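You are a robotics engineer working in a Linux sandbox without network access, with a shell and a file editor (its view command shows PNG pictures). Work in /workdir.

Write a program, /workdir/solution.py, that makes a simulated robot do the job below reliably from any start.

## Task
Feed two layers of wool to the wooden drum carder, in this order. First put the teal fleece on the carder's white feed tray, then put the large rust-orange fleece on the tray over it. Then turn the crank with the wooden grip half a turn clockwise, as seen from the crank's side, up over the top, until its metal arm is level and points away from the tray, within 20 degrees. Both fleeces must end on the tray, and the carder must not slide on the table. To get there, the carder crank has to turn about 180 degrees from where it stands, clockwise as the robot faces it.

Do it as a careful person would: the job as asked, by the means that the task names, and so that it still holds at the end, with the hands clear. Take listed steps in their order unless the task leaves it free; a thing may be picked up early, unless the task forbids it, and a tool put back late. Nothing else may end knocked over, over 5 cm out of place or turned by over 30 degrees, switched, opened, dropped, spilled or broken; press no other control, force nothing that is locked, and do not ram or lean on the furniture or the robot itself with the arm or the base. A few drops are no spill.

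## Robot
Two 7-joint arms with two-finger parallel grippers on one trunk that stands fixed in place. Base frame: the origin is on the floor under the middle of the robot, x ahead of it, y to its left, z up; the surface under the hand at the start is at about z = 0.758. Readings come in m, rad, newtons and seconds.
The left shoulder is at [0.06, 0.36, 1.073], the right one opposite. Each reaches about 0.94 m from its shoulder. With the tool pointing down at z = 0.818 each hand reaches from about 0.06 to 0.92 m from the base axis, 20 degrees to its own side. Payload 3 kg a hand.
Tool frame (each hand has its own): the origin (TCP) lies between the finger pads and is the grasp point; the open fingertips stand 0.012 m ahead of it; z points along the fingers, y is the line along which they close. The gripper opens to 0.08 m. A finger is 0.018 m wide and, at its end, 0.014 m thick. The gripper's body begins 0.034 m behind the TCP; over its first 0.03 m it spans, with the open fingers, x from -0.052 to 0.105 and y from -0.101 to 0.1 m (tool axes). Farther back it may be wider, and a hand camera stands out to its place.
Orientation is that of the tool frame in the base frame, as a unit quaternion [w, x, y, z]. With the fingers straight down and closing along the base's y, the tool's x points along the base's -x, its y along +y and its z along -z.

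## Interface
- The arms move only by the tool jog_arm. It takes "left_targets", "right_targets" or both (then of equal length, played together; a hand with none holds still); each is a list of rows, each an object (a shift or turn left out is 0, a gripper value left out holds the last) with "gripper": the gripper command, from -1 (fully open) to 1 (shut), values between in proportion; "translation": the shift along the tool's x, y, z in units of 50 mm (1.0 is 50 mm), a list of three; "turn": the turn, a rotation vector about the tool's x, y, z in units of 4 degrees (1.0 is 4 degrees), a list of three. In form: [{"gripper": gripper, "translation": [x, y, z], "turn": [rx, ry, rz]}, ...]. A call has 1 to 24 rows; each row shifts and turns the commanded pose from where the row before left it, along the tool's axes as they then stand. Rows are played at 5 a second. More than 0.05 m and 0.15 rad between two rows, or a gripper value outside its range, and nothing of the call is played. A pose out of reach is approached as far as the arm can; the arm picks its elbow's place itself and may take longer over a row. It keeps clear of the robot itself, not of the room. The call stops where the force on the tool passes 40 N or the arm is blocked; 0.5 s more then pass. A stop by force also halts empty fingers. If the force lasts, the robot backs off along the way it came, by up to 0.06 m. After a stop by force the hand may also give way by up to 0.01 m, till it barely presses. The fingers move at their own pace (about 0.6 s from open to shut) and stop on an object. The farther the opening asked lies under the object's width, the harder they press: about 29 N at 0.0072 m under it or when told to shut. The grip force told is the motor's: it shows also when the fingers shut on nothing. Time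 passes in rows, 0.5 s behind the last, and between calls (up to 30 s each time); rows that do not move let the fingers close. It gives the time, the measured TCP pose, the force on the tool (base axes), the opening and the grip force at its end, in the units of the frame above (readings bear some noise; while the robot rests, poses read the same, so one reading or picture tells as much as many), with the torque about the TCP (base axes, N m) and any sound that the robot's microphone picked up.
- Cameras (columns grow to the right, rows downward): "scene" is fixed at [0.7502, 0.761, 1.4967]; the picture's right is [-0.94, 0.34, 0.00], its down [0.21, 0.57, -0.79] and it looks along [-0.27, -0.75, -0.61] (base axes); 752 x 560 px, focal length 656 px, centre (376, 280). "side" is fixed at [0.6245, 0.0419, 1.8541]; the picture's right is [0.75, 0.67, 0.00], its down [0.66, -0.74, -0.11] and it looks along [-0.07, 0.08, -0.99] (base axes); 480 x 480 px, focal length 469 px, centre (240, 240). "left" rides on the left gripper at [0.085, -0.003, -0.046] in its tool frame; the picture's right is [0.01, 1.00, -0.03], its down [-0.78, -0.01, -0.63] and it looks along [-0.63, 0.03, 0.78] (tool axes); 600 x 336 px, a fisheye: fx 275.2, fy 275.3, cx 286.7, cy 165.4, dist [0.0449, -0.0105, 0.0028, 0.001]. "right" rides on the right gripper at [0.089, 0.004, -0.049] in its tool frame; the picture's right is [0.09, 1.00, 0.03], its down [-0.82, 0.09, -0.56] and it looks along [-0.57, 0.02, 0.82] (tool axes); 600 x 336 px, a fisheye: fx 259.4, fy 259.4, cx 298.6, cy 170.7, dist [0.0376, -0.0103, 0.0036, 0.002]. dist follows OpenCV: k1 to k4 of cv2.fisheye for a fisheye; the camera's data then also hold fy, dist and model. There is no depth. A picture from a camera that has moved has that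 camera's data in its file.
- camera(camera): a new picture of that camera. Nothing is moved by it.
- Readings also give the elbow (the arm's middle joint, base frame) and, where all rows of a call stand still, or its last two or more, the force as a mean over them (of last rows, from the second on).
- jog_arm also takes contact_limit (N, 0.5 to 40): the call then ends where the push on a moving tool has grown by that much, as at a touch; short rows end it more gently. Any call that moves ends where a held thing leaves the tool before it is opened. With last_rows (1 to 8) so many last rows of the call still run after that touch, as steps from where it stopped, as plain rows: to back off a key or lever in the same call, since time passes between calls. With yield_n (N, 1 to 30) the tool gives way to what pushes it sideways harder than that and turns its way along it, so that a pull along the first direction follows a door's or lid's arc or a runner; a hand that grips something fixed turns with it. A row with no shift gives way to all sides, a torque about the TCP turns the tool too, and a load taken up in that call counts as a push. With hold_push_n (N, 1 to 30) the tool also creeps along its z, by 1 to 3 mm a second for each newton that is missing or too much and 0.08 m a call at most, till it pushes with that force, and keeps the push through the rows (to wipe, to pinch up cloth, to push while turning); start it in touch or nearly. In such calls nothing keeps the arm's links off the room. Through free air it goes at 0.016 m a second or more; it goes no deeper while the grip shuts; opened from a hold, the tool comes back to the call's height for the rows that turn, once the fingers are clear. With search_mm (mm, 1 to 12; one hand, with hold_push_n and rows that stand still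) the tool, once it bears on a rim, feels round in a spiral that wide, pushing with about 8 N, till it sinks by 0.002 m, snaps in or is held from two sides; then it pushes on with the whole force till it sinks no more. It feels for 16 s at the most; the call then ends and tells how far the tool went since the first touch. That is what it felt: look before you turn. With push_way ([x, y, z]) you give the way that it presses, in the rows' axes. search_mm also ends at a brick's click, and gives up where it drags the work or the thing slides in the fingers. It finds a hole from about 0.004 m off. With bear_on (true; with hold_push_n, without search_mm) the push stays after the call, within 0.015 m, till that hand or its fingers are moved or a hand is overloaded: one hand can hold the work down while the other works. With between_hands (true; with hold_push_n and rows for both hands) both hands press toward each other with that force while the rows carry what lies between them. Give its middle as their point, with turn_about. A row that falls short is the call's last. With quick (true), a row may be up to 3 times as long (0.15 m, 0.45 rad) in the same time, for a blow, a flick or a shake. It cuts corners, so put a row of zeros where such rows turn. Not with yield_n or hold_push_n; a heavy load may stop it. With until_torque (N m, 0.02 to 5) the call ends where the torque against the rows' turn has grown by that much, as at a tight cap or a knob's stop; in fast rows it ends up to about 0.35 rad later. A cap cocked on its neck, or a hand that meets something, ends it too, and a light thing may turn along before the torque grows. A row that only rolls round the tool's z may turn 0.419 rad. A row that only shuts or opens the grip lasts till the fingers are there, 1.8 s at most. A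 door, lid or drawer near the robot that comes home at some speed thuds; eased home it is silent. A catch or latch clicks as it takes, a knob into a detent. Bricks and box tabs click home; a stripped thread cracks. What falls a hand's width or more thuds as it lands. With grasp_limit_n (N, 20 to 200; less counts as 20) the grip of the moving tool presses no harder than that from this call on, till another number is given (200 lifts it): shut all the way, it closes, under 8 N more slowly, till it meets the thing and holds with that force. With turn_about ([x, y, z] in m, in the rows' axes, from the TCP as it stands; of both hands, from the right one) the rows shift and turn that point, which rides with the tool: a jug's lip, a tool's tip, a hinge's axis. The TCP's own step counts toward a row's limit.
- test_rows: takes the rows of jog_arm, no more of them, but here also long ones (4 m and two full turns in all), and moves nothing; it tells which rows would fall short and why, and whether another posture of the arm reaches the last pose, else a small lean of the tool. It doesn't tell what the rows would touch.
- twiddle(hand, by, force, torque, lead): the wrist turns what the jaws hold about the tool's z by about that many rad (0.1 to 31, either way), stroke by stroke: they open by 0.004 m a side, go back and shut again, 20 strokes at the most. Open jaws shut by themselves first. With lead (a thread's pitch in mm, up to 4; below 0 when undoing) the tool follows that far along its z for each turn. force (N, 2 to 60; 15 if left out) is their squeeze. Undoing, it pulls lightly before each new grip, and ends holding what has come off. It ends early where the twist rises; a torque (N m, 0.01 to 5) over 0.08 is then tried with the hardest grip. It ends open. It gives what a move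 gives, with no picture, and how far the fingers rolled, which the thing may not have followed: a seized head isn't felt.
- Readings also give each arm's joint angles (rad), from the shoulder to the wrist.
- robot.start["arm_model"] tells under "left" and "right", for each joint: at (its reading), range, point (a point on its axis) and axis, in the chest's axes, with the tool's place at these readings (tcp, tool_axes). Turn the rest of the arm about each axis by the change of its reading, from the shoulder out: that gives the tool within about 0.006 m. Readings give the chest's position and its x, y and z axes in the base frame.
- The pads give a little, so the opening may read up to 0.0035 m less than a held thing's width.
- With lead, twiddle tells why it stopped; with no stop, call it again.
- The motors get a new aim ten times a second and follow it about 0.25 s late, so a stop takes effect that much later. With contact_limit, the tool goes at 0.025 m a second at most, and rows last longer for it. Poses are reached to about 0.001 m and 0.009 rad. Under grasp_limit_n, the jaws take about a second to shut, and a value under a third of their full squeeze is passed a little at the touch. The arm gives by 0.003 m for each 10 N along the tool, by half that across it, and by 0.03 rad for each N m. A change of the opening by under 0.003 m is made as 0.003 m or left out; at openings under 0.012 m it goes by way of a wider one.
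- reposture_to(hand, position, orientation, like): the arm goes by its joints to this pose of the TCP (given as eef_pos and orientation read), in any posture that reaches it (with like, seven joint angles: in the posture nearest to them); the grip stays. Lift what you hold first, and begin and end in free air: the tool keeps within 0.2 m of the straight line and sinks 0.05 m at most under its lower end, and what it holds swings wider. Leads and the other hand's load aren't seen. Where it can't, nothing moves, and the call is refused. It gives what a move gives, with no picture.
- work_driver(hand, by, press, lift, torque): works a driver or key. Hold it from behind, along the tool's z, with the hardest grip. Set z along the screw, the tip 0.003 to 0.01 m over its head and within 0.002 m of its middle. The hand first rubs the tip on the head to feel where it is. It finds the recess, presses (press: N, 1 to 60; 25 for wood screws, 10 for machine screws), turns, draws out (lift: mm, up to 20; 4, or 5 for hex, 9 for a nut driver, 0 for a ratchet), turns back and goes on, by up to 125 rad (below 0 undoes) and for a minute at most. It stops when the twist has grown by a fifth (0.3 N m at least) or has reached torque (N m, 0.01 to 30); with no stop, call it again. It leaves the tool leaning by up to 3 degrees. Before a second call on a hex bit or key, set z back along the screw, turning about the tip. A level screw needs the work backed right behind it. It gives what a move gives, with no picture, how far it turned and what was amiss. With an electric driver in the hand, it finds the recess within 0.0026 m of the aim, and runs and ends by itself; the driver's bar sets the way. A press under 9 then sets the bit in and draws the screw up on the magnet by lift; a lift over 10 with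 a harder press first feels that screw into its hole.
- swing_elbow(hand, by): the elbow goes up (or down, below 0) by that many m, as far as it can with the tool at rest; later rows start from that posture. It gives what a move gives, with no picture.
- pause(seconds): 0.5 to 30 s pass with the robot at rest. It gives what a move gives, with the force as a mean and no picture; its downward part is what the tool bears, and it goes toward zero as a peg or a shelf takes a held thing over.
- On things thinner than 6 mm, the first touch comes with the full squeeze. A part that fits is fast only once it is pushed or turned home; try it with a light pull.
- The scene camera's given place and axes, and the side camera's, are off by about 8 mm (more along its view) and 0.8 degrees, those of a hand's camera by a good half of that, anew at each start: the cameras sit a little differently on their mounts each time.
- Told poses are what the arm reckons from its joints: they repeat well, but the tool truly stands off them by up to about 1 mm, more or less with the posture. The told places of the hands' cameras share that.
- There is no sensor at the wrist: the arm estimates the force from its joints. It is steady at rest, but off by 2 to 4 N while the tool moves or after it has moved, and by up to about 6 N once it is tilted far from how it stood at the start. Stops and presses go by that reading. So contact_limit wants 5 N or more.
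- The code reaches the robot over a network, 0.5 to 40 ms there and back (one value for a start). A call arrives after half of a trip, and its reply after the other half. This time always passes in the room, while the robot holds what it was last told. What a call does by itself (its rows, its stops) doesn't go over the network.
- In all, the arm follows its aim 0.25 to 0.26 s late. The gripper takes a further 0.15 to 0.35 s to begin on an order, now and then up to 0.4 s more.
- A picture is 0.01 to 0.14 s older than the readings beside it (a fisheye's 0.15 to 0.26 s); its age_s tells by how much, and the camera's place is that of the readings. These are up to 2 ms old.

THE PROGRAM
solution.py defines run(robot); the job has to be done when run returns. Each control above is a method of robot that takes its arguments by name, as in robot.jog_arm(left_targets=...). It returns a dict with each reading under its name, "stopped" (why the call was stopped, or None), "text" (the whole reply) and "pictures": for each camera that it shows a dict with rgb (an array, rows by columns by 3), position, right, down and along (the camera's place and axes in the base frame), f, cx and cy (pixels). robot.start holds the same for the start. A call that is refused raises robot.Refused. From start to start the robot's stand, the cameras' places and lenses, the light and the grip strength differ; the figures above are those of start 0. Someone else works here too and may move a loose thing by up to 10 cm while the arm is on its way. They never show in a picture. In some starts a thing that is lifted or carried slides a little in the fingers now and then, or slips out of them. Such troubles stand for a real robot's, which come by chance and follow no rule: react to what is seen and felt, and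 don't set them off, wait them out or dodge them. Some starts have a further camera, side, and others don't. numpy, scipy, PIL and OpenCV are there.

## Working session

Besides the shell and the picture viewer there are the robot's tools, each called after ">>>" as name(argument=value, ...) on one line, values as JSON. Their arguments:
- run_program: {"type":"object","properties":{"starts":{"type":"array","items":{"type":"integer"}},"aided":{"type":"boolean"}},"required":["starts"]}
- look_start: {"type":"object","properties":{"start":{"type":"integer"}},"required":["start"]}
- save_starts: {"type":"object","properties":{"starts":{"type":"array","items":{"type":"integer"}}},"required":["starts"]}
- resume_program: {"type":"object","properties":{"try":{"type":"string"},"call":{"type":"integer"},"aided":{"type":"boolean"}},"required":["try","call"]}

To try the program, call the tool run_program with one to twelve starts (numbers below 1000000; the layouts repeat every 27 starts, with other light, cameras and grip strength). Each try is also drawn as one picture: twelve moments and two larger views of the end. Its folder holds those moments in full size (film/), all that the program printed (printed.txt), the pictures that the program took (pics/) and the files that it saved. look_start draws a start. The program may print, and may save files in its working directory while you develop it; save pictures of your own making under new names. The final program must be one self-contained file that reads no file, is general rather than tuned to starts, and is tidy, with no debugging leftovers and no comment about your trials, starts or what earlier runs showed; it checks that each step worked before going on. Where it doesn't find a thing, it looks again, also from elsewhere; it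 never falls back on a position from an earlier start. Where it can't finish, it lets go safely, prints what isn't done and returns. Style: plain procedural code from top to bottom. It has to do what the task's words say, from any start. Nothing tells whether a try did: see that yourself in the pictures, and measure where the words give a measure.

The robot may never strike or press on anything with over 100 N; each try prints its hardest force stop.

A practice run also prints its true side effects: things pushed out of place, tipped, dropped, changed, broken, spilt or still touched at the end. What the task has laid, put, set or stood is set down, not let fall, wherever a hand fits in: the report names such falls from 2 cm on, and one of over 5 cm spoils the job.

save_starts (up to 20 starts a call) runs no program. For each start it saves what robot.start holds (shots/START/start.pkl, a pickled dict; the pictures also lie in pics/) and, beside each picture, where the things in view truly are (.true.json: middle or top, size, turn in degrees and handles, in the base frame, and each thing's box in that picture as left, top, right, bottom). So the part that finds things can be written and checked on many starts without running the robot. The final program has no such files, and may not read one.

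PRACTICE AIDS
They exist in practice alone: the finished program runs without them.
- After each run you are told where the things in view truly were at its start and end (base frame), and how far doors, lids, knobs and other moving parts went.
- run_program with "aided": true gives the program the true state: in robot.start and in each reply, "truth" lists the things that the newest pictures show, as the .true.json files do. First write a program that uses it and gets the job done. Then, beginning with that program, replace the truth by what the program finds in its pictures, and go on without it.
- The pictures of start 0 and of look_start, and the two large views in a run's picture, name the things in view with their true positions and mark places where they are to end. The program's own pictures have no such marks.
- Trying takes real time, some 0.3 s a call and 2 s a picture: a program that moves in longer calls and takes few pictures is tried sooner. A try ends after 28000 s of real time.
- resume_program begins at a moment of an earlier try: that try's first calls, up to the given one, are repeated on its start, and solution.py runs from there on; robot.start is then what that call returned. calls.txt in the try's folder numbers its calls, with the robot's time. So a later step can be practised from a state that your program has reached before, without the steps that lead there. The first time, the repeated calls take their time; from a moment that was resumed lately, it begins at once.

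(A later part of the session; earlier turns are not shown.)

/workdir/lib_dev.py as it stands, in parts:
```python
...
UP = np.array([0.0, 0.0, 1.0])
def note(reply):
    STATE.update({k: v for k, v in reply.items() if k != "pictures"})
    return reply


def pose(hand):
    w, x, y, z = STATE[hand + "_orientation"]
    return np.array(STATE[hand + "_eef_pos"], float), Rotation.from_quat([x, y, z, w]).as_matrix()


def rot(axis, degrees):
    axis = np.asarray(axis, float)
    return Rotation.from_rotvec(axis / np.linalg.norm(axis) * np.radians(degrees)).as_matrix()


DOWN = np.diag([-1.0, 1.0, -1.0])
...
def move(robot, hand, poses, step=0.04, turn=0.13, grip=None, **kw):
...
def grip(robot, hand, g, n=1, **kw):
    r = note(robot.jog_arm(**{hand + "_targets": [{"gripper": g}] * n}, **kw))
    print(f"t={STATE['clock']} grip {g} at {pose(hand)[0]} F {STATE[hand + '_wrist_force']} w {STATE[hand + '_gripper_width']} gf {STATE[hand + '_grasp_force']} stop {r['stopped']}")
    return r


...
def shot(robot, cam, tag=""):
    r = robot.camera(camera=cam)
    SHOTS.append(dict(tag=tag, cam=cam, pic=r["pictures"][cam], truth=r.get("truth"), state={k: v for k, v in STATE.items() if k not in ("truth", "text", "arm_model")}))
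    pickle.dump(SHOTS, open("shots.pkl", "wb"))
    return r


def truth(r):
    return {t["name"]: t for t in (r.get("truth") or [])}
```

```bash
cd /workdir; ls runs/003_start8 runs/003_start8/pics | head -60; cut -c1-330 runs/003_start8/printed.txt | grep -v "^right_\|^chest\|elbow" | head -75
```

```text
runs/003_start8:
calls.txt
film
film.png
pics
printed.txt
shots.pkl
solution.py

runs/003_start8/pics:
000_left.json
000_left.png
000_right.json
000_right.png
000_scene.json
000_scene.png
000_side.json
000_side.png
003_left.json
003_left.png
007_left.json
007_left.png
010_left.json
010_left.png
011_scene.json
011_scene.png
013_left.json
013_left.png
014_scene.json
014_scene.png
016_left.json
016_left.png
017_scene.json
017_scene.png
019_left.json
019_left.png
020_scene.json
020_scene.png
022_left.json
022_left.png
023_scene.json
023_scene.png
025_left.json
025_left.png
026_scene.json
026_scene.png
029_left.json
029_left.png
030_scene.json
030_scene.png
037_left.json
037_left.png
038_scene.json
038_scene.png
040_left.json
040_left.png
041_scene.json
041_scene.png
043_left.json
043_left.png
<class 'list'> [{'name': 'teal wool fleece', 'centre': [0.384, -0.048, 0.771], 'corners': [[0.46, -0.116, 0.771], [0.431, 0.042, 0.771], [0.308, 0.019, 0.771], [0.337, -0.138, 0.771]], 'top_z': 0.771, 'own_corners': [[0.308, 0.019, 0.771], [0.337, -0.138, 0.771], [0.46, -0.116, 0.771], [0.431, 0.042, 0.771]], 'lie
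t=1.9 move right at [ 0.419  -0.4207  1.1494] err [-0.001  -0.0007 -0.0006] ang 0.3 F [0.4, 1.3, -0.5] w 0.08 stop None q [-0.031, -0.625, -0.112, 2.457, -0.065, 1.304, -0.106]
clock: 1.9
left_eef_pos: [0.6386, 0.1694, 1.1657]
left_orientation: [0.0, 0.0, 1.0, 0.0]
left_wrist_force: [-0.4, -0.7, 1.3]
left_wrist_torque: [-0.02, -0.24, 0.13]
left_gripper_width: 0.08
left_grasp_force: 0.1
left_joint angles: [0.222, 0.148, 0.103, 1.635, -0.016, 1.356, 0.328]
right joints allow a turn about the tool's z of: [3.316, -4.538]
t=4.8 move left at [ 0.3838 -0.0483  0.9214] err [-0.0002 -0.0003  0.0004] ang 0.2 F [0.9, -2.2, -1.0] w 0.08 stop None q [0.532, 0.152, 0.367, 2.316, -0.091, 0.682, 1.07]
taken ['stopped', 'text', 'taken', 'truth', 'pictures']
t=6.2 move left at [ 0.3845 -0.0482  0.8009] err [ 0.0005 -0.0002 -0.0001] ang 0.2 F [-1.9, 0.5, -0.7] w 0.08 stop None q [0.604, 0.442, 0.264, 2.3, -0.272, 0.429, 1.197]
t=7.9 move left at [ 0.3847 -0.0483  0.7845] err [ 0.0007 -0.0003  0.0235] ang 0.1 F [-0.8, 0.6, 2.0] w 0.08 stop stopped in row 6 (left hand): the force on the tool changed by as much as was asked; the commanded pose now lies on the row's line, as far along as the tool got q [0.621, 0.483, 0.241, 2.29, -0.291, 0.396, 1.213]
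clock: 7.9
left_eef_pos: [0.3847, -0.0483, 0.7845]
left_orientation: [0.0, -0.052, 0.999, 0.001]
left_wrist_force: [-0.8, 0.6, 2.0]
left_wrist_torque: [-0.27, -0.17, 0.01]
left_gripper_width: 0.08
left_grasp_force: 0.0
left_joint angles: [0.621, 0.483, 0.241, 2.29, -0.291, 0.396, 1.213]
left joints allow a turn about the tool's z of: [5.411, -1.745]
stopped in row 6 (left hand): the force on the tool changed by as much as was asked; the commanded pose now lies on the row's line, as far along as the tool got
t=12.3 grip 1 at [ 0.3846 -0.0485  0.784 ] F [-1.4, -0.7, 3.8] w 0.0047 gf 23.5 stop None
clock: 12.3
left_eef_pos: [0.3846, -0.0485, 0.784]
left_orientation: [0.001, -0.052, 0.999, -0.001]
left_wrist_force: [-1.4, -0.7, 3.8]
left_mean force: [-0.96, -0.36, 4.48]
left_wrist_torque: [0.03, -0.34, -0.14]
left_gripper_width: 0.0047
left_grasp_force: 23.5
left_joint angles: [0.625, 0.483, 0.239, 2.292, -0.293, 0.389, 1.213]
left joints allow a turn about the tool's z of: [5.411, -1.745]
t=13.5 move left at [ 0.3833 -0.0478  0.8382] err [-0.0007  0.0002 -0.0028] ang 0.3 F [0.6, -0.8, -1.4] w 0.0043 stop None q [0.571, 0.346, 0.309, 2.323, -0.202, 0.499, 1.147]
{'name': 'teal wool fleece', 'centre': [0.384, -0.045, 0.819], 'corners': [[0.432, -0.013, 0.784], [0.319, -0.017, 0.795], [0.334, -0.069, 0.796], [0.453, -0.061, 0.793]], 'top_z': 0.86, 'own_corners': [[0.319, -0.017, 0.795], [0.34, -0.072, 0.771], [0.453, -0.061, 0.793], [0.432, -0.013, 0.784]], 'lies_open': 0.24}
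t=15.2 move left at [ 0.3841 -0.0482  1.0508] err [ 0.0001 -0.0002 -0.0002] ang 0.3 F [-1.8, -2.2, -1.5] w 0.0043 stop None q [0.517, -0.059, 0.379, 2.189, 0.026, 1.012, 0.986]
{'name': 'teal wool fleece', 'centre': [0.385, -0.045, 1.032], 'corners': [[0.433, -0.014, 0.997], [0.321, -0.016, 1.007], [0.326, -0.058, 1.046], [0.454, -0.063, 1.006]], 'top_z': 1.073, 'own_corners': [[0.321, -0.016, 1.007], [0.338, -0.057, 0.981], [0.454, -0.063, 1.006], [0.433, -0.014, 0.997]], 'lies_open': 0.22}
t=18.0 move left at [0.7673 0.1507 1.0494] err [0.0003 0.0007 0.0024] ang 0.1 F [-0.2, 1.5, -0.2] w 0.0043 stop None q [0.211, 0.656, 0.115, 1.173, -0.072, 1.318, 0.426]
{'name': 'teal wool fleece', 'centre': [0.768, 0.154, 1.03], 'corners': [[0.817, 0.184, 0.995], [0.704, 0.182, 1.006], [0.709, 0.14, 1.045], [0.836, 0.133, 1.005]], 'top_z': 1.071, 'own_corners': [[0.704, 0.182, 1.006], [0.721, 0.14, 0.98], [0.836, 0.133, 1.005], [0.817, 0.184, 0.995]], 'lies_open': 0.21}
t=19.8 move left at [0.7676 0.15   0.9457] err [ 0.0006  0.     -0.0013] ang 0.1 F [-0.7, 1.1, -0.5] w 0.0043 stop None q [0.213, 0.726, 0.106, 1.323, -0.08, 1.096, 0.435]
{'name': 'teal wool fleece', 'centre': [0.768, 0.153, 0.926], 'corners': [[0.817, 0.184, 0.892], [0.705, 0.182, 0.902], [0.709, 0.14, 0.941], [0.837, 0.134, 0.901]], 'top_z': 0.967, 'own_corners': [[0.705, 0.182, 0.902], [0.721, 0.141, 0.876], [0.837, 0.134, 0.901], [0.817, 0.184, 0.892]], 'lies_open': 0.21}
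t=22.8 move left at [0.7668 0.1496 0.8876] err [-0.0002 -0.0004  0.0006] ang 0.1 F [-2.0, -0.1, 0.1] w 0.0043 stop None q [0.216, 0.798, 0.099, 1.354, -0.086, 0.995, 0.438]
{'name': 'teal wool fleece', 'centre': [0.767, 0.151, 0.881], 'corners': [[0.838, 0.135, 0.874], [0.815, 0.204, 0.869], [0.697, 0.184, 0.869], [0.73, 0.107, 0.871]], 'top_z': 0.914, 'own_corners': [[0.697, 0.184, 0.869], [0.724, 0.133, 0.869], [0.838, 0.135, 0.874], [0.815, 0.204, 0.869]], 'lies_open': 0.48}
t=24.2 grip -1 at [0.7669 0.1492 0.8869] F [1.9, -0.2, 0.0] w 0.08 gf 0.2 stop None
t=26.7 move left at [0.7669 0.1493 1.0664] err [-0.0001 -0.0007 -0.0006] ang 0.6 F [-0.2, 0.1, -1.3] w 0.08 stop None q [0.223, 0.658, 0.106, 1.124, -0.07, 1.368, 0.422]
{'name': 'teal wool fleece', 'centre': [0.755, 0.146, 0.87], 'corners': [[0.848, 0.11, 0.869], [0.767, 0.246, 0.87], [0.663, 0.183, 0.869], [0.742, 0.047, 0.869]], 'top_z': 0.873, 'own_corners': [[0.663, 0.183, 0.869], [0.742, 0.047, 0.869], [0.848, 0.11, 0.869], [0.767, 0.246, 0.87]], 'lies_open': 1.0}
t=30.9 move left at [0.355  0.2206 0.7997] err [ 0.001   0.0006 -0.0013] ang 0.2 F [-1.0, -1.5, -1.8] w 0.08 stop None q [0.223, 0.103, 0.175, 2.929, -0.152, 0.11, 0.649]
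t=32.6 move left at [0.3552 0.2207 0.7842] err [0.0012 0.0007 0.0232] ang 0.4 F [-0.2, -0.2, 1.2] w 0.08 stop stopped in row 6 (left hand): the force on the tool changed by as much as was asked; the commanded pose now lies on the row's line, as far along as the tool got q [0.297, 0.176, 0.077, 2.911, -0.236, 0.051, 0.712]
t=36.6 grip 1 at [0.3557 0.2198 0.7835] F [-0.8, -0.5, 4.7] w 0.0043 gf 24.5 stop None
t=39.8 move left at [0.3542 0.22   1.0892] err [ 0.0002  0.     -0.0018] ang 0.1 F [-1.2, -0.1, -1.7] w 0.0043 stop None q [0.22, -0.742, 0.195, 2.681, 0.143, 1.199, 0.419]
{'name': 'rust and gold wool fleece', 'centre': [0.353, 0.222, 1.045], 'corners': [[0.44, 0.258, 0.987], [0.261, 0.251, 0.989], [0.272, 0.181, 1.033], [0.439, 0.194, 1.047]], 'top_z': 1.109, 'own_corners': [[0.261, 0.251, 0.989], [0.271, 0.185, 0.982], [0.44, 0.197, 0.983], [0.44, 0.258, 0.987]], 'lies_open': 0.18}
t=42.6 move left at [0.7673 0.1495 1.0868] err [ 0.0003 -0.0005 -0.0002] ang 0.3 F [-0.1, -0.3, 1.1] w 0.0043 stop None q [0.18, 0.665, 0.175, 1.066, -0.106, 1.419, 0.442]
{'name': 'rust and gold wool fleece', 'centre': [0.766, 0.151, 1.043], 'corners': [[0.853, 0.189, 0.985], [0.675, 0.18, 0.987], [0.684, 0.111, 1.044], [0.852, 0.122, 1.057]], 'top_z': 1.107, 'own_corners': [[0.675, 0.18, 0.987], [0.683, 0.117, 0.98], [0.853, 0.127, 0.98], [0.853, 0.189, 0.985]], 'lies_open': 0.18}
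t=44.6 move left at [0.7674 0.1496 0.9464] err [ 0.0004 -0.0004 -0.0006] ang 0.3 F [-1.3, -0.5, -0.5] w 0.0043 stop None q [0.175, 0.726, 0.159, 1.326, -0.119, 1.094, 0.454]
{'name': 'rust and gold wool fleece', 'centre': [0.768, 0.153, 0.916], 'corners': [[0.859, 0.133, 0.928], [0.853, 0.197, 0.9], [0.676, 0.198, 0.889], [0.696, 0.088, 0.9]], 'top_z': 0.977, 'own_corners': [[0.673, 0.179, 0.874], [0.683, 0.117, 0.871], [0.855, 0.133, 0.869], [0.856, 0.176, 0.869]], 'lies_open': 0.31}
t=47.2 move left at [0.7673 0.1508 0.8972] err [0.0003 0.0008 0.0002] ang 0.4 F [-1.6, -0.5, -0.5] w 0.0043 stop None q [0.178, 0.784, 0.15, 1.356, -0.127, 1.007, 0.45]
{'name': 'rust and gold wool fleece', 'centre': [0.768, 0.154, 0.89], 'corners': [[0.864, 0.126, 0.888], [0.852, 0.209, 0.879], [0.677, 0.206, 0.888], [0.7, 0.079, 0.887]], 'top_z': 0.945, 'own_corners': [[0.672, 0.176, 0.875], [0.682, 0.118, 0.873], [0.859, 0.168, 0.869], [0.856, 0.175, 0.869]], 'lies_open': 0.4}
t=48.8 grip -1 at [0.7671 0.1506 0.8972] F [-2.0, -0.4, -1.6] w 0.08 gf 0.1 stop None
t=53.5 move left at [0.4669 0.2309 1.1171] err [-0.0001  0.0009  0.0001] ang 0.2 F [0.3, -1.0, -0.9] w 0.08 stop None q [0.133, -0.405, 0.155, 2.367, 0.07, 1.176, 0.356]
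{'name': 'rust and gold wool fleece', 'centre': [0.769, 0.156, 0.894], 'corners': [[0.867, 0.114, 0.89], [0.854, 0.217, 0.894], [0.67, 0.21, 0.891], [0.692, 0.078, 0.88]], 'top_z': 0.925, 'own_corners': [[0.67, 0.171, 0.875], [0.679, 0.124, 0.872], [0.858, 0.168, 0.869], [0.855, 0.172, 0.869]], 'lies_open': 0.49}
```

View /workdir/runs/003_start8/film.png

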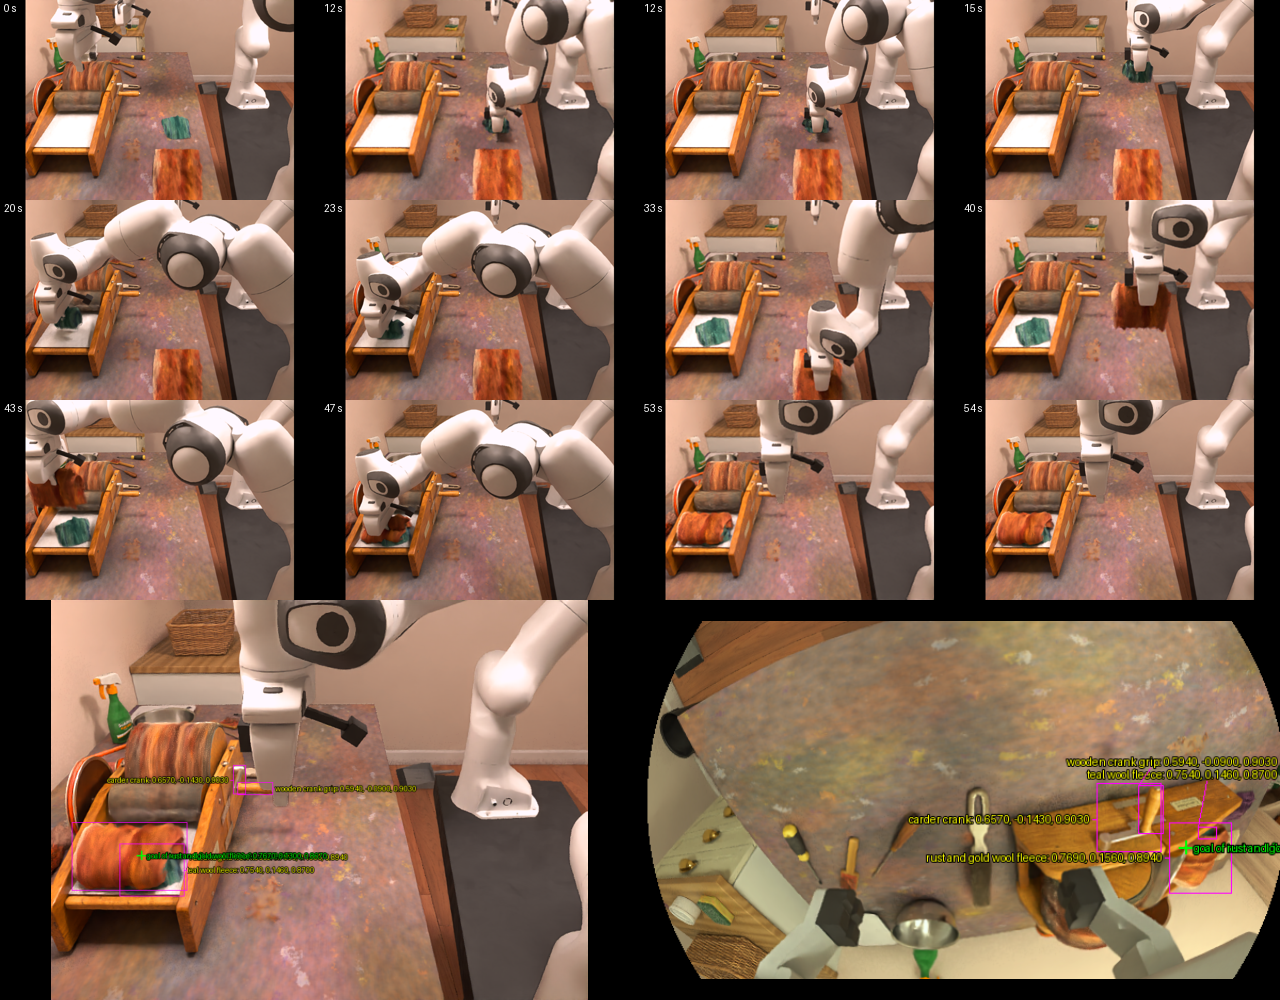

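```bash
cd /workdir; cat > mont.py <<'E'
import sys, glob, cv2, numpy as np
def mont(files, out, nc=3, w=600, crop=None):
    ims=[]
    for f in files:
        im=cv2.imread(f) if isinstance(f,str) else f
        if crop: im=im[crop[1]:crop[3],crop[0]:crop[2]]
        im=cv2.resize(im,(w,int(im.shape[0]*w/im.shape[1])),interpolation=cv2.INTER_AREA if w<im.shape[1] else cv2.INTER_CUBIC)
        if isinstance(f,str): cv2.putText(im,'/'.join(f.split('/')[-3::2]),(3,14),0,0.5,(0,255,255),1)
        ims.append(im)
    h=max(i.shape[0] for i in ims)
    ims=[np.pad(i,((0,h-i.shape[0]),(0,0),(0,0))) for i in ims]
    while len(ims)%nc: ims.append(ims[0]*0)
    cv2.imwrite(out,np.vstack([np.hstack(ims[i:i+nc]) for i in range(0,len(ims),nc)]))
if __name__=='__main__':
    mont(sys.argv[4:],sys.argv[1],int(sys.argv[2]),int(sys.argv[3]))
E
python3 mont.py v/a.jpg 3 520 runs/003_start8/pics/*left.png; ls -la --time-style=full-iso runs/003_start8 shots/39 solution.py| cut -c24-; head -20 runs/003_start8/calls.txt | cut -c1-200
```

```text
t 5267 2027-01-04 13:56:17.793679311 +0000 solution.py



t     4096 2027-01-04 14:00:02.291247613 +0000 .
t     4096 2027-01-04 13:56:51.567239568 +0000 ..
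t      805 1970-01-01 00:00:00.000000000 +0000 calls.txt
t     4096 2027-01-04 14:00:02.279247612 +0000 film
t  1683740 1970-01-01 00:00:00.000000000 +0000 film.png
t     4096 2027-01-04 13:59:54.659533736 +0000 pics
t    10562 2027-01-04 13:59:54.691247292 +0000 printed.txt
t 23721369 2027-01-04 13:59:54.687247292 +0000 shots.pkl
t     5267 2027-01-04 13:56:51.571803371 +0000 solution.py



nt    4096 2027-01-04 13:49:03.819219839 +0000 .
nt    4096 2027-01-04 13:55:31.103236174 +0000 ..
nt    4096 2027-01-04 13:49:03.639219832 +0000 pics
nt 3169458 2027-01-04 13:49:03.791219838 +0000 start.pkl
1 1.9 s jog_arm
2 4.8 s jog_arm
3 4.8 s camera
4 6.2 s jog_arm
5 7.9 s jog_arm
6 8.0 s camera
7 12.3 s jog_arm
8 12.3 s camera
9 12.3 s camera
10 13.5 s jog_arm
11 13.5 s camera
12 13.5 s camera
13 15.2 s jog_arm
14 15.2 s camera
15 15.3 s camera
16 18.0 s jog_arm
17 18.0 s camera
18 18.1 s camera
19 19.8 s jog_arm
20 19.8 s camera
```

View /workdir/v/a.jpg

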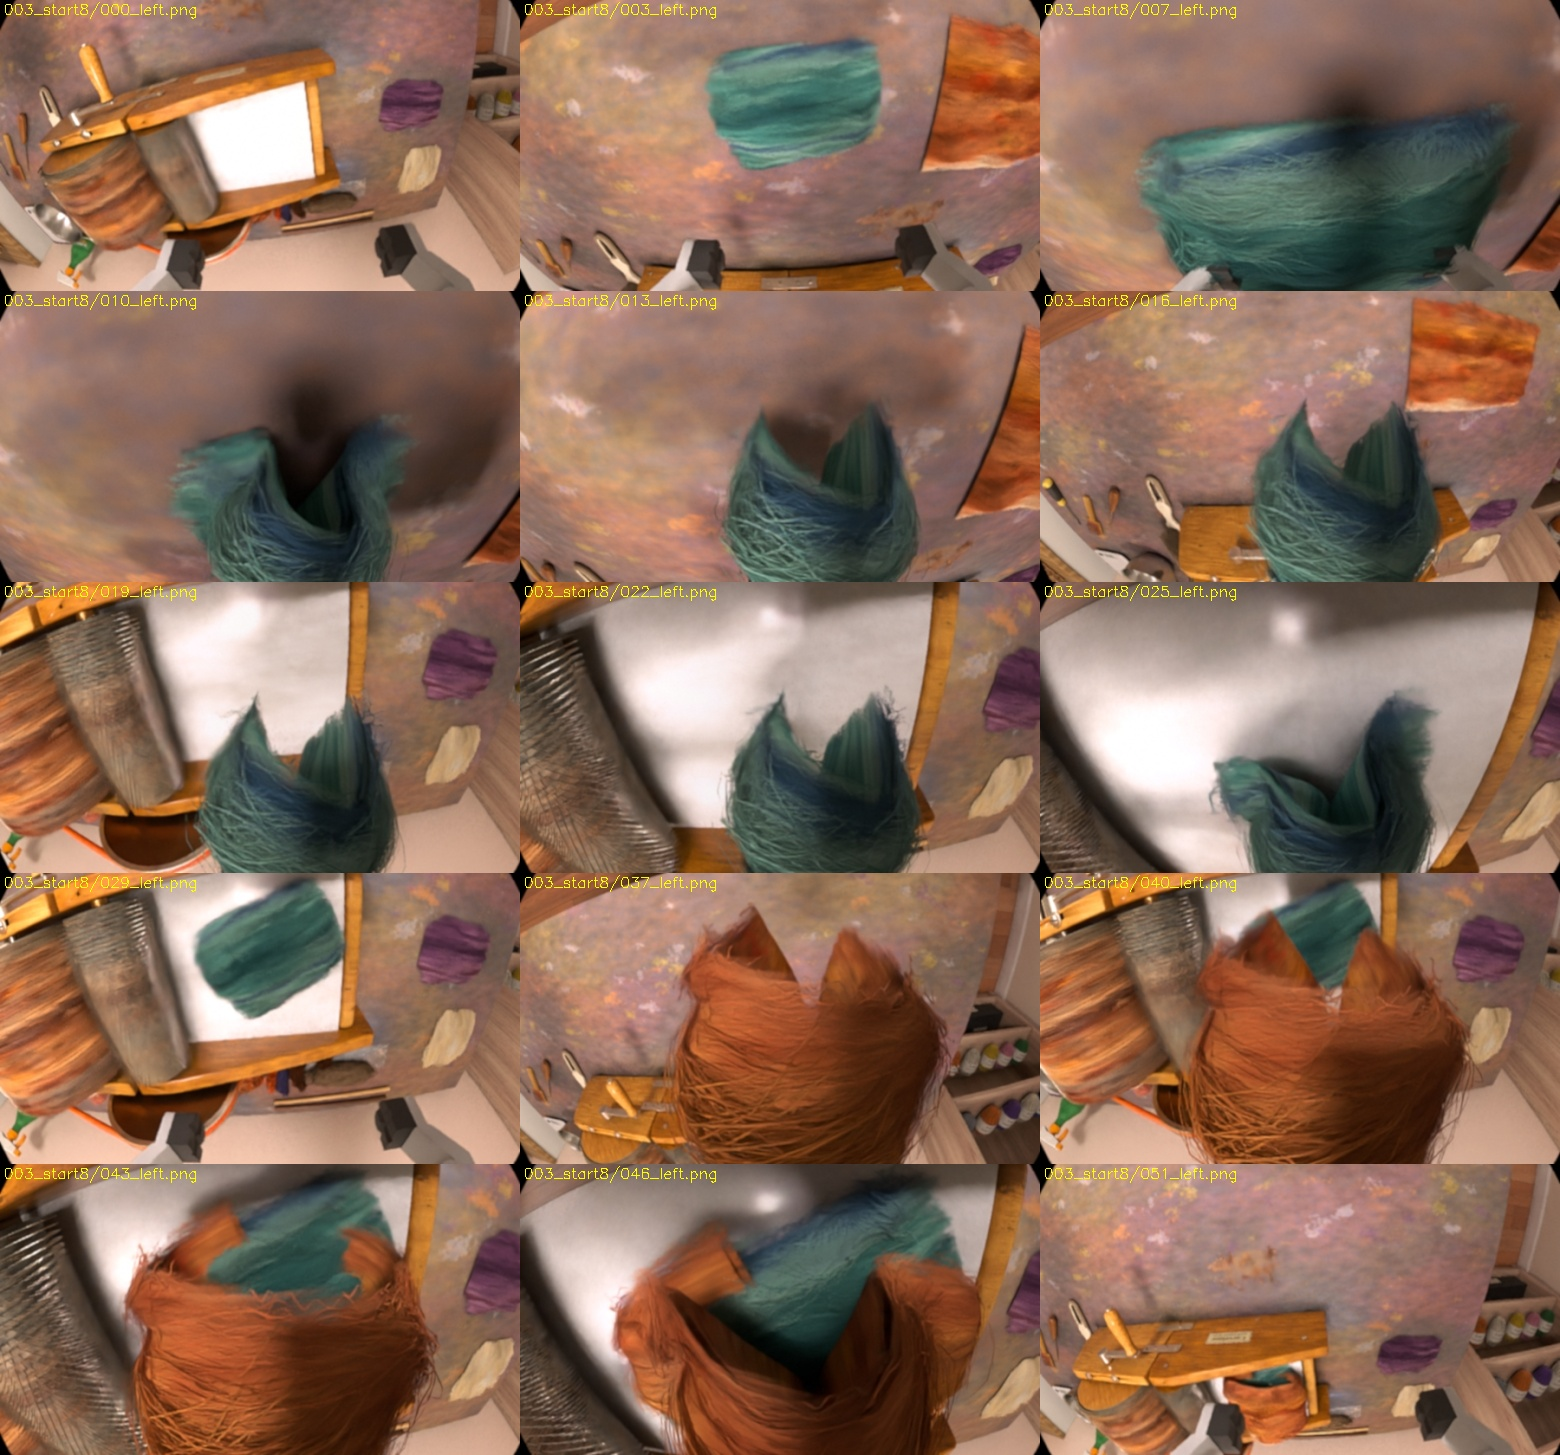

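```bash
cd /workdir; cat > exp2.py <<'E'

def cloth(robot, n, O, C, cam="scene"):
    t = truth(shot(robot, cam)).get(n)
    if t:
        print("   CLOTH", n[:4], "c", np.round((np.array(t["centre"]) - O) @ C, 3), "own", np.round((np.array(t["own_corners"]) - O) @ C, 3).tolist(), "hull", np.round((np.array(t["corners"]) - O) @ C, 3).tolist(), "top", round(t["top_z"] - O[2], 3), t["lies_open"])


def run(robot):
    note(robot.start)
    T = truth(robot.start)
    TE, RU = "teal wool fleece", "rust and gold wool fleece"
    O = np.array(T["carder feed tray"]["top"])
    piv = np.array(T["carder crank"]["pivot"])
    d = O - piv
    yaw = np.degrees(np.arctan2(d[1], d[0]) - np.arctan2(0.285, 0.139))
    C = rot(UP, yaw)
    P = lambda *v: O + C @ np.array(v)
    def H(tilt, roll=0, yaw=yaw):
        return rot(UP, yaw) @ rot([1, 0, 0], -roll) @ rot([0, 1, 0], -tilt) @ rot(UP, 180) @ DOWN
    tilt = 25 if np.hypot(O[0] - 0.06, O[1] - 0.36) > 0.8 else 10
    move(robot, "right", [([0.42, -0.45, 1.15], DOWN)])
    move(robot, "left", [([0.5, 0.12, 1.2], rot(UP, -90) @ DOWN), ([0.5, 0.1, 1.2], H(30, yaw=0))], turn=0.145)
    shot(robot, "left", "survey")
    move(robot, "left", [([0.66, 0.1, 1.15], H(39, yaw=0))], turn=0.145)
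    shot(robot, "left", "survey")
    move(robot, "left", [(P(-0.04, 0.06, 0.16), H(39))])
    shot(robot, "left", "tray")
    c = np.array(T[TE]["centre"]) + C @ [0, 0.02, 0]
    R = H(tilt, yaw=yaw + 4)
    move(robot, "left", [(P(-0.25, 0.0, 0.16), H(30)), (c + [0, 0, 0.15], R)])
    shot(robot, "left", "teal")
    move(robot, "left", [(c + [0, 0, 0.03], R)])
    move(robot, "left", [(c + [0, 0, -0.01], R)], step=0.004, contact_limit=6)
    grip(robot, "left", 1, n=6, hold_push_n=5, push_way=(R.T @ -UP).tolist())
    shot(robot, "left")
    move(robot, "left", [(c + [0, 0, 0.27], R)], step=0.03)
    move(robot, "left", [(P(0, 0.02, 0.17), H(tilt, 10))])
    shot(robot, "left")
    move(robot, "left", [(P(0, -0.02, 0.085), H(tilt, 15))], step=0.02)
    cloth(robot, TE, O, C)
    move(robot, "left", [(P(0, 0.01, 0.05), H(tilt, 12)), (P(0, 0.02, 0.025), H(tilt, 5))], step=0.005, contact_limit=8)
    cloth(robot, TE, O, C)
    grip(robot, "left", -1)
    move(robot, "left", [(P(0, 0.03, 0.1), H(tilt, 5)), (P(-0.04, 0.06, 0.16), H(39))], step=0.02)
    cloth(robot, TE, O, C, "left")
    c = np.array(T[RU]["centre"]) + C @ [0, 0.025, 0]
    R = H(tilt)
    move(robot, "left", [(P(-0.25, 0.06, 0.16), H(30)), (c + [0, 0, 0.18], R)])
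    shot(robot, "left", "rust")
    move(robot, "left", [(c + [0, 0, 0.03], R)])
    move(robot, "left", [(c + [0, 0, -0.01], R)], step=0.004, contact_limit=6)
    grip(robot, "left", 1, n=6, hold_push_n=5, push_way=(R.T @ -UP).tolist())
    move(robot, "left", [(c + [0, 0, 0.31], R)], step=0.03)
    move(robot, "left", [(P(0, 0.02, 0.21), H(tilt, 10))])
    shot(robot, "left")
    move(robot, "left", [(P(0, -0.04, 0.145), H(tilt, 15))], step=0.02)
    cloth(robot, RU, O, C)
    move(robot, "left", [(P(0, -0.035, 0.13), H(tilt, 15)), (P(0, 0.01, 0.09), H(tilt, 12))], step=0.01)
    cloth(robot, RU, O, C)
    move(robot, "left", [(P(0, 0.035, 0.06), H(tilt, 8)), (P(0, 0.045, 0.03), H(tilt, 0))], step=0.005, contact_limit=8)
    cloth(robot, RU, O, C)
    grip(robot, "left", -1)
    move(robot, "left", [(P(0, 0.045, 0.1), H(tilt, 5)), (P(-0.04, 0.06, 0.16), H(39))], step=0.02)
    cloth(robot, RU, O, C, "left")
    move(robot, "left", [([0.45, 0.35, 1.15], H(20))])
    cloth(robot, TE, O, C)
    R = C @ DOWN
    g = P(-0.2, -0.2, 0.0365)
    move(robot, "right", [(P(-0.2, -0.285, 0.22), R)])
    shot(robot, "right", "crank")
    move(robot, "right", [(g + [0, 0, 0.08], R)])
    shot(robot, "right", "crank")
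    move(robot, "right", [(g, R)], step=0.02)
    shot(robot, "right", "crank")
    grip(robot, "right", 1)
    shot(robot, "right", "crank")
    for a in range(15, 181, 15):
        move(robot, "right", [(P(-0.2, -0.285 + 0.085 * np.cos(np.radians(b)), 0.0365 + 0.085 * np.sin(np.radians(b))), R) for b in (a - 10, a - 5, a)])
    shot(robot, "right", "crank")
    grip(robot, "right", -1)
    move(robot, "right", [(pose("right")[0] + [0, 0, 0.1], R)])
    shot(robot, "right", "crank")
    cloth(robot, RU, O, C)
E
cat lib_dev.py exp2.py > solution.py
```

```text
(no output)
```

>>> run_program(starts=[10], aided=true)

```text
start 10: the program ran to its end; ended at 91 s after 67 calls; force stops 0; side effects: none; picture: runs/004_start10/film.png
truly, at the start (base frame, m): teal wool fleece middle [0.46, -0.095, 0.758], its own corners [[0.391, -0.021, 0.758], [0.404, -0.18, 0.758], [0.529, -0.17, 0.758], [0.516, -0.01, 0.758]], 100% lying open; carder feed tray top [0.858, 0.044, 0.853], turned -89.0 degrees; rust and gold wool fleece middle [0.457, 0.175, 0.758], its own corners [[0.362, 0.303, 0.758], [0.365, 0.045, 0.758], [0.551, 0.047, 0.758], [0.548, 0.305, 0.758]], 100% lying open; carder crank middle [0.722, -0.216, 0.89], turned to -130.0 degrees (shut 0.0, open 360.0); wooden crank grip middle [0.664, -0.158, 0.89], turned to -0.0 degrees (shut 0.0, open 360.0); carding drum middle [0.862, -0.24, 0.889], turned to -130.0 degrees (shut 0.0, open 360.0); white packing brush middle [0.78, -0.48, 0.782], turned -5.0 degrees
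truly, at the end (base frame, m): teal wool fleece middle [0.856, -0.014, 0.859], its own corners [[0.795, 0.013, 0.856], [0.799, -0.093, 0.855], [0.922, -0.084, 0.854], [0.918, 0.03, 0.856]], 87% lying open; carder feed tray top [0.858, 0.044, 0.853], turned -90.0 degrees; rust and gold wool fleece middle [0.861, -0.01, 0.871], its own corners [[0.772, -0.033, 0.856], [0.773, -0.106, 0.858], [0.956, -0.094, 0.857], [0.956, -0.015, 0.856]], 61% lying open; carder crank middle [0.72, -0.267, 0.89], turned to 50.8 degrees (shut 0.0, open 360.0); wooden crank grip middle [0.664, -0.327, 0.889], turned to -176.8 degrees (shut 0.0, open 360.0); carding drum middle [0.861, -0.242, 0.891], turned to 50.8 degrees (shut 0.0, open 360.0); white packing brush middle [0.78, -0.48, 0.782], turned -5.0 degrees; drum carder middle [0.869, -0.101, 0.873], turned -90.0 degrees; small carding roller middle [0.9, -0.085, 0.9], turned to -13.6 degrees (shut 0.0, open 360.0); idler pulley middle [1.0, -0.334, 0.89], turned to -48.7 degrees (shut 0.0, open 360.0); doffer pin middle [0.781, -0.663, 0.764], turned -9.0 degrees; belt tension pulley middle [0.999, -0.197, 0.802], turned to -72.4 degrees (shut 0.0, open 360.0)
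truly, parts that move: carder crank turns from 0 (shut) to 360 (open) degrees: -130 at the start, -130.2 to 50.8 on the way, 50.8 at the end; wooden crank grip turns from 0 (shut) to 360 (open) degrees: -0 at the start, -176.8 to 3.3 on the way, -176.8 at the end; carding drum turns from 0 (shut) to 360 (open) degrees: -130 at the start, -130.2 to 50.8 on the way, 50.8 at the end; small carding roller turns from 0 (shut) to 360 (open) degrees: 34.9 at the start, -13.6 to 34.9 on the way, -13.6 at the end; belt tension pulley turns from 0 (shut) to 360 (open) degrees: 185.2 at the start, -72.4 to 185.5 on the way, -72.4 at the end; idler pulley turns from 0 (shut) to 360 (open) degrees: 124.7 at the start, -48.7 to 124.9 on the way, -48.7 at the end
73, 0.445, 0.159, 1.892, -0.084, 0.806, 0.36]
t=76.0 move right at [ 0.661  -0.1687  0.9336] err [0.0009 0.0007 0.0016] ang 0.4 F [7.6, 6.4, 0.0] w 0.0261 stop None q [0.168, 0.405, 0.154, 1.888, -0.089, 0.853, 0.354]
t=77.2 move right at [ 0.6612 -0.1831  0.9515] err [ 0.001  -0.0002  0.0019] ang 0.2 F [9.0, 7.5, 4.2] w 0.0261 stop None q [0.143, 0.367, 0.154, 1.897, -0.07, 0.88, 0.319]
t=78.3 move right at [ 0.6611 -0.2005  0.9646] err [ 0.0007 -0.      0.0015] ang 0.3 F [12.3, 7.5, 7.0] w 0.0261 stop None q [0.122, 0.335, 0.147, 1.909, -0.061, 0.899, 0.288]
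t=79.4 move right at [ 0.6616 -0.2224  0.9728] err [ 0.001  -0.0014  0.0012] ang 0.3 F [12.1, 4.7, 7.5] w 0.0261 stop None q [0.098, 0.309, 0.136, 1.923, -0.051, 0.908, 0.25]
t=80.5 move right at [ 0.6617 -0.2436  0.9753] err [ 0.0009 -0.0006  0.0008] ang 0.4 F [17.3, 2.2, 8.4] w 0.0261 stop None q [0.077, 0.293, 0.124, 1.937, -0.054, 0.911, 0.218]
t=81.6 move right at [ 0.6617 -0.2668  0.9717] err [ 0.0007 -0.0018  0.0001] ang 0.2 F [20.7, -0.2, 6.6] w 0.0261 stop None q [0.049, 0.286, 0.112, 1.957, -0.044, 0.899, 0.176]
t=82.7 move right at [ 0.6604 -0.2863  0.9623] err [-0.0009 -0.0008 -0.0008] ang 0.3 F [17.9, -2.2, 6.7] w 0.0261 stop None q [0.028, 0.29, 0.099, 1.977, -0.04, 0.876, 0.145]
t=83.8 move right at [ 0.6604 -0.3033  0.9485] err [-0.001  -0.0002 -0.0011] ang 0.3 F [16.4, -4.2, 6.1] w 0.0261 stop None q [0.007, 0.307, 0.091, 1.991, -0.035, 0.848, 0.112]
t=85.0 move right at [ 0.6608 -0.3163  0.9301] err [-0.0008  0.0003 -0.0019] ang 0.4 F [16.8, -3.5, 3.3] w 0.0261 stop None q [-0.009, 0.332, 0.084, 2.009, -0.031, 0.803, 0.086]
t=86.1 move right at [ 0.6607 -0.3243  0.91  ] err [-0.0009  0.0008 -0.0015] ang 0.1 F [13.5, 0.3, 0.8] w 0.0261 stop None q [-0.012, 0.363, 0.075, 2.019, -0.042, 0.757, 0.079]
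t=87.2 move right at [ 0.6608 -0.3263  0.8893] err [-0.0009  0.0017 -0.0002] ang 0.2 F [12.2, 2.8, 1.7] w 0.0261 stop None q [-0.014, 0.4, 0.072, 2.026, -0.045, 0.714, 0.077]
t=89.4 grip -1 at [ 0.6608 -0.3265  0.8889] F [-0.4, 0.0, 1.1] w 0.0795 gf 0.0 stop None
t=90.5 move right at [ 0.6577 -0.3266  0.9881] err [-0.0031 -0.0001 -0.0008] ang 0.7 F [-0.4, 1.0, -0.8] w 0.0795 stop None q [-0.021, 0.244, 0.08, 1.969, -0.021, 0.942, 0.059]
   CLOTH rust c [ 0.002 -0.054  0.018] own [[-0.087, -0.076, 0.003], [-0.086, -0.149, 0.005], [0.097, -0.139, 0.004], [0.097, -0.06, 0.003]] hull [[0.097, -0.139, 0.004], [0.09, 0.013, 0.035], [-0.092, 0.004, 0.029], [-0.086, -0.149, 0.005]] top 0.051 0.61
```

```bash
cd /workdir; cut -c1-280 runs/004_start10/printed.txt | head -48; python3 mont.py v/a.jpg 4 480 runs/004_start10/pics/0[0-9][1-9]*{left,right}.png runs/004_start10/pics/0[1-9]0*{left,right}.png 2>/dev/null || python3 mont.py v/a.jpg 4 480 runs/004_start10/pics/*left.png runs/004_start10/pics/*right.png
```

```text
t=2.3 move right at [ 0.4206 -0.4504  1.1494] err [ 0.0006 -0.0004 -0.0006] ang 0.2 F [-1.2, 0.4, -0.9] w 0.0799 stop None q [-0.11, -0.597, -0.11, 2.438, -0.066, 1.299, -0.185]
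t=7.4 move left at [0.5002 0.0999 1.201 ] err [ 0.0002 -0.0001  0.001 ] ang 0.2 F [1.6, -0.3, 0.6] w 0.0799 stop None q [0.529, -0.396, 0.066, 2.299, -0.354, 0.824, -2.36]
t=9.0 move left at [0.6596 0.101  1.15  ] err [-0.0004  0.001   0.    ] ang 0.2 F [-0.3, -0.2, 0.9] w 0.0799 stop None q [0.417, 0.024, 0.01, 2.047, -0.565, 0.508, -2.293]
t=10.7 move left at [0.8174 0.1034 1.0127] err [-0.     -0.0002 -0.0003] ang 0.3 F [1.5, -1.4, 2.2] w 0.0799 stop None q [0.332, 0.609, -0.01, 1.564, -0.572, 0.375, -2.332]
t=13.8 move left at [ 0.4597 -0.0747  0.9061] err [-0.0001  0.0003 -0.0019] ang 0.7 F [1.2, 0.1, 0.6] w 0.0799 stop None q [0.806, 0.297, 0.051, 2.196, -0.82, 0.517, -1.517]
t=14.9 move left at [ 0.4594 -0.0745  0.7878] err [-0.0004  0.0005 -0.0002] ang 0.5 F [-0.3, -1.8, 0.8] w 0.0799 stop None q [0.864, 0.574, -0.044, 2.105, -1.045, 0.365, -1.251]
t=16.6 move left at [ 0.4595 -0.0754  0.7733] err [-0.0003 -0.0004  0.0253] ang 0.1 F [-1.2, -0.7, 2.7] w 0.0799 stop stopped in row 6 (left hand): the force on the tool changed by as much as was asked; the commanded pose now lies on the row's line, as far along as the tool got q
t=20.6 grip 1 at [ 0.4592 -0.0754  0.7728] F [-0.3, 0.8, 5.3] w 0.004 gf 41.9 stop None
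t=22.9 move left at [ 0.4617 -0.0737  1.0273] err [ 0.0019  0.0013 -0.0007] ang 0.6 F [-0.1, -1.5, 0.7] w 0.004 stop None q [0.717, 0.086, 0.173, 2.154, -0.569, 0.738, -1.773]
t=26.4 move left at [0.8579 0.0615 1.0223] err [ 0.0001 -0.0025 -0.0007] ang 0.1 F [0.3, -1.3, 0.0] w 0.004 stop None q [0.253, 0.853, 0.171, 1.07, -0.178, 0.764, -2.656]
t=28.7 move left at [0.8585 0.0248 0.938 ] err [0.0003 0.0008 0.    ] ang 0.4 F [0.4, -0.7, 1.5] w 0.004 stop None q [0.265, 1.0, 0.206, 1.052, -0.164, 0.597, -2.632]
   CLOTH teal c [-0.    -0.022  0.058] own [[-0.051, 0.005, 0.04], [-0.06, -0.035, 0.004], [0.064, -0.039, 0.009], [0.054, 0.007, 0.047]] hull [[0.064, -0.039, 0.009], [0.054, 0.007, 0.047], [-0.05, 0.009, 0.08], [-0.06, -0.035, 0.004]] top 0.099 0.25
t=32.4 move left at [0.8577 0.0638 0.8784] err [-0.0001 -0.0002  0.0004] ang 0.3 F [0.0, -0.7, 1.2] w 0.004 stop None q [0.302, 1.044, 0.094, 1.086, -0.264, 0.588, -2.59]
   CLOTH teal c [0.    0.006 0.013] own [[-0.061, 0.014, 0.004], [-0.058, -0.054, 0.003], [0.066, -0.044, 0.003], [0.058, 0.032, 0.004]] hull [[0.066, -0.044, 0.003], [0.048, 0.049, 0.021], [-0.054, 0.045, 0.024], [-0.058, -0.054, 0.003]] top 0.043 0.57
t=34.0 grip -1 at [0.8576 0.0636 0.8783] F [0.2, -0.1, 1.2] w 0.0799 gf 0.1 stop None
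t=36.3 move left at [0.8169 0.104  1.0135] err [-0.0005  0.0004  0.0005] ang 0.2 F [-0.3, -0.6, 1.1] w 0.0799 stop None q [0.436, 0.607, -0.134, 1.58, -0.454, 0.349, -2.398]
   CLOTH teal c [-0.001 -0.002  0.011] own [[-0.062, 0.01, 0.003], [-0.06, -0.071, 0.003], [0.064, -0.064, 0.003], [0.061, 0.023, 0.003]] hull [[0.064, -0.064, 0.003], [0.058, 0.047, 0.011], [-0.065, 0.039, 0.02], [-0.06, -0.071, 0.003]] top 0.032 0.74
t=39.0 move left at [0.4572 0.2003 0.9369] err [ 0.0004  0.0003 -0.0011] ang 0.5 F [0.4, 0.3, 1.0] w 0.0799 stop None q [0.442, -0.187, -0.168, 2.793, -0.962, 0.182, -1.944]
t=40.5 move left at [0.456  0.1997 0.788 ] err [-0.0008 -0.0003  0.    ] ang 0.2 F [-0.3, -0.9, 1.5] w 0.0799 stop None q [0.333, 0.347, -0.049, 2.463, -2.225, 0.138, -0.634]
t=42.3 move left at [0.4557 0.1998 0.7732] err [-0.0011 -0.0002  0.0252] ang 0.2 F [-0.2, -1.8, 4.0] w 0.0799 stop stopped in row 6 (left hand): the force on the tool changed by as much as was asked; the commanded pose now lies on the row's line, as far along as the tool got q [0
t=46.4 grip 1 at [0.4556 0.2001 0.773 ] F [-0.4, -1.3, 5.4] w 0.004 gf 41.5 stop None
t=48.9 move left at [0.4581 0.2006 1.0681] err [0.0013 0.0006 0.0001] ang 0.3 F [-0.2, 0.1, -1.6] w 0.004 stop None q [0.689, -0.546, -0.288, 2.714, -0.569, 0.627, -2.311]
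t=51.8 move left at [0.8578 0.0654 1.0637] err [-0.      0.0014  0.0007] ang 0.4 F [0.3, -0.5, 0.0] w 0.004 stop None q [0.515, 0.829, -0.272, 1.023, 0.251, 0.845, -2.834]
t=53.4 move left at [0.8581 0.004  0.9986] err [-0.0003 -0.      0.0006] ang 0.6 F [0.5, 0.4, 0.9] w 0.004 stop None q [0.522, 0.976, -0.201, 0.935, 0.286, 0.744, -2.791]
   CLOTH rust c [ 0.003 -0.042  0.097] own [[-0.063, -0.013, 0.048], [-0.083, -0.066, 0.013], [0.096, -0.047, 0.018], [0.063, 0.002, 0.057]] hull [[0.096, -0.047, 0.018], [0.067, 0.012, 0.132], [-0.078, -0.004, 0.134], [-0.083, -0.066, 0.013]] top 0.164 0.24
t=55.7 move left at [0.8581 0.0542 0.9436] err [0.0002 0.0002 0.0006] ang 0.5 F [0.3, -0.1, -0.1] w 0.004 stop None q [0.513, 0.953, -0.234, 1.114, 0.316, 0.627, -2.869]
   CLOTH rust c [ 0.003 -0.01   0.054] own [[-0.083, 0.004, 0.005], [-0.083, -0.075, 0.003], [0.095, -0.052, 0.003], [0.082, 0.031, 0.006]] hull [[0.097, -0.054, 0.028], [0.073, 0.057, 0.077], [-0.082, 0.04, 0.082], [-0.084, -0.077, 0.016]] top 0.109 0.43
t=59.3 move left at [0.8572 0.0893 0.8839] err [-0.0004  0.0003  0.0009] ang 0.2 F [0.8, -2.1, 1.9] w 0.004 stop None q [0.581, 1.044, -0.372, 1.126, 0.223, 0.616, -2.84]
   CLOTH rust c [0.003 0.014 0.019] own [[-0.087, -0.008, 0.006], [-0.084, -0.076, 0.004], [0.098, -0.067, 0.011], [0.097, 0.009, 0.003]] hull [[0.098, -0.067, 0.011], [0.079, 0.084, 0.038], [-0.081, 0.076, 0.029], [-0.084, -0.076, 0.004]] top 0.052 0.55
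t=60.8 grip -1 at [0.8571 0.0893 0.8831] F [0.2, -0.3, 1.8] w 0.0799 gf 0.0 stop None
t=62.9 move left at [0.8174 0.1035 1.0133] err [-0.     -0.0001  0.0003] ang 0.3 F [0.0, -0.2, 1.8] w 0.0799 stop None q [0.784, 0.679, -0.532, 1.59, 0.119, 0.321, -2.773]
   CLOTH rust c [ 0.003 -0.02   0.017] own [[-0.086, -0.048, 0.006], [-0.085, -0.111, 0.004], [0.098, -0.101, 0.003], [0.098, -0.033, 0.003]] hull [[0.098, -0.101, 0.003], [0.089, 0.048, 0.024], [-0.092, 0.038, 0.02], [-0.085, -0.111, 0.004]] top 0.04 0.61
t=65.9 move left at [0.4495 0.3482 1.1483] err [-0.0005 -0.0018 -0.0017] ang 0.6 F [0.0, -1.1, 1.9] w 0.0799 stop None q [0.752, -0.909, -0.585, 2.618, -0.651, 1.054, -2.597]
   CLOTH teal c [-0.001 -0.037  0.006] own [[-0.062, -0.028, 0.003], [-0.06, -0.109, 0.003], [0.064, -0.101, 0.003], [0.061, -0.016, 0.003]] hull [[0.064, -0.101, 0.003], [0.057, 0.017, 0.011], [-0.067, 0.009, 0.007], [-0.06, -0.109, 0.003]] top 0.015 0.79
t=69.0 move right at [ 0.6596 -0.2442  1.074 ] err [-0.0012 -0.0012  0.001 ] ang 0.4 F [-1.4, 0.5, -0.7] w 0.0799 stop None q [0.07, 0.187, 0.127, 1.822, -0.021, 1.133, 0.195]
t=71.1 move right at [ 0.6591 -0.1583  0.968 ] err [-0.0009 -0.0003 -0.0015] ang 0.3 F [-1.6, 0.0, -0.7] w 0.0799 stop None q [0.173, 0.363, 0.166, 1.855, -0.073, 0.932, 0.363]
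t=72.4 move right at [ 0.6611 -0.1577  0.8905] err [0.0011 0.0003 0.001 ] ang 0.4 F [-0.9, -0.5, -0.2] w 0.0799 stop None q [0.188, 0.485, 0.147, 1.888, -0.106, 0.775, 0.387]
t=73.8 grip 1 at [ 0.661  -0.157   0.8899] F [-0.5, 1.8, 0.2] w 0.0261 gf 41.8 stop None
t=74.9 move right at [ 0.6609 -0.1597  0.9117] err [0.0009 0.0012 0.0002] ang 0.6 F [5.5, 6.3, -1.4] w 0.0261 stop None q [0.173, 0.445, 0.159, 1.892, -0.084, 0.806, 0.36]
t=76.0 move right at [ 0.661  -0.1687  0.9336] err [0.0009 0.0007 0.0016] ang 0.4 F [7.6, 6.4, 0.0] w 0.0261 stop None q [0.168, 0.405, 0.154, 1.888, -0.089, 0.853, 0.354]
t=77.2 move right at [ 0.6612 -0.1831  0.9515] err [ 0.001  -0.0002  0.0019] ang 0.2 F [9.0, 7.5, 4.2] w 0.0261 stop None q [0.143, 0.367, 0.154, 1.897, -0.07, 0.88, 0.319]
t=78.3 move right at [ 0.6611 -0.2005  0.9646] err [ 0.0007 -0.      0.0015] ang 0.3 F [12.3, 7.5, 7.0] w 0.0261 stop None q [0.122, 0.335, 0.147, 1.909, -0.061, 0.899, 0.288]
t=79.4 move right at [ 0.6616 -0.2224  0.9728] err [ 0.001  -0.0014  0.0012] ang 0.3 F [12.1, 4.7, 7.5] w 0.0261 stop None q [0.098, 0.309, 0.136, 1.923, -0.051, 0.908, 0.25]
t=80.5 move right at [ 0.6617 -0.2436  0.9753] err [ 0.0009 -0.0006  0.0008] ang 0.4 F [17.3, 2.2, 8.4] w 0.0261 stop None q [0.077, 0.293, 0.124, 1.937, -0.054, 0.911, 0.218]
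t=81.6 move right at [ 0.6617 -0.2668  0.9717] err [ 0.0007 -0.0018  0.0001] ang 0.2 F [20.7, -0.2, 6.6] w 0.0261 stop None q [0.049, 0.286, 0.112, 1.957, -0.044, 0.899, 0.176]
t=82.7 move right at [ 0.6604 -0.2863  0.9623] err [-0.0009 -0.0008 -0.0008] ang 0.3 F [17.9, -2.2, 6.7] w 0.0261 stop None q [0.028, 0.29, 0.099, 1.977, -0.04, 0.876, 0.145]
t=83.8 move right at [ 0.6604 -0.3033  0.9485] err [-0.001  -0.0002 -0.0011] ang 0.3 F [16.4, -4.2, 6.1] w 0.0261 stop None q [0.007, 0.307, 0.091, 1.991, -0.035, 0.848, 0.112]
t=85.0 move right at [ 0.6608 -0.3163  0.9301] err [-0.0008  0.0003 -0.0019] ang 0.4 F [16.8, -3.5, 3.3] w 0.0261 stop None q [-0.009, 0.332, 0.084, 2.009, -0.031, 0.803, 0.086]
```

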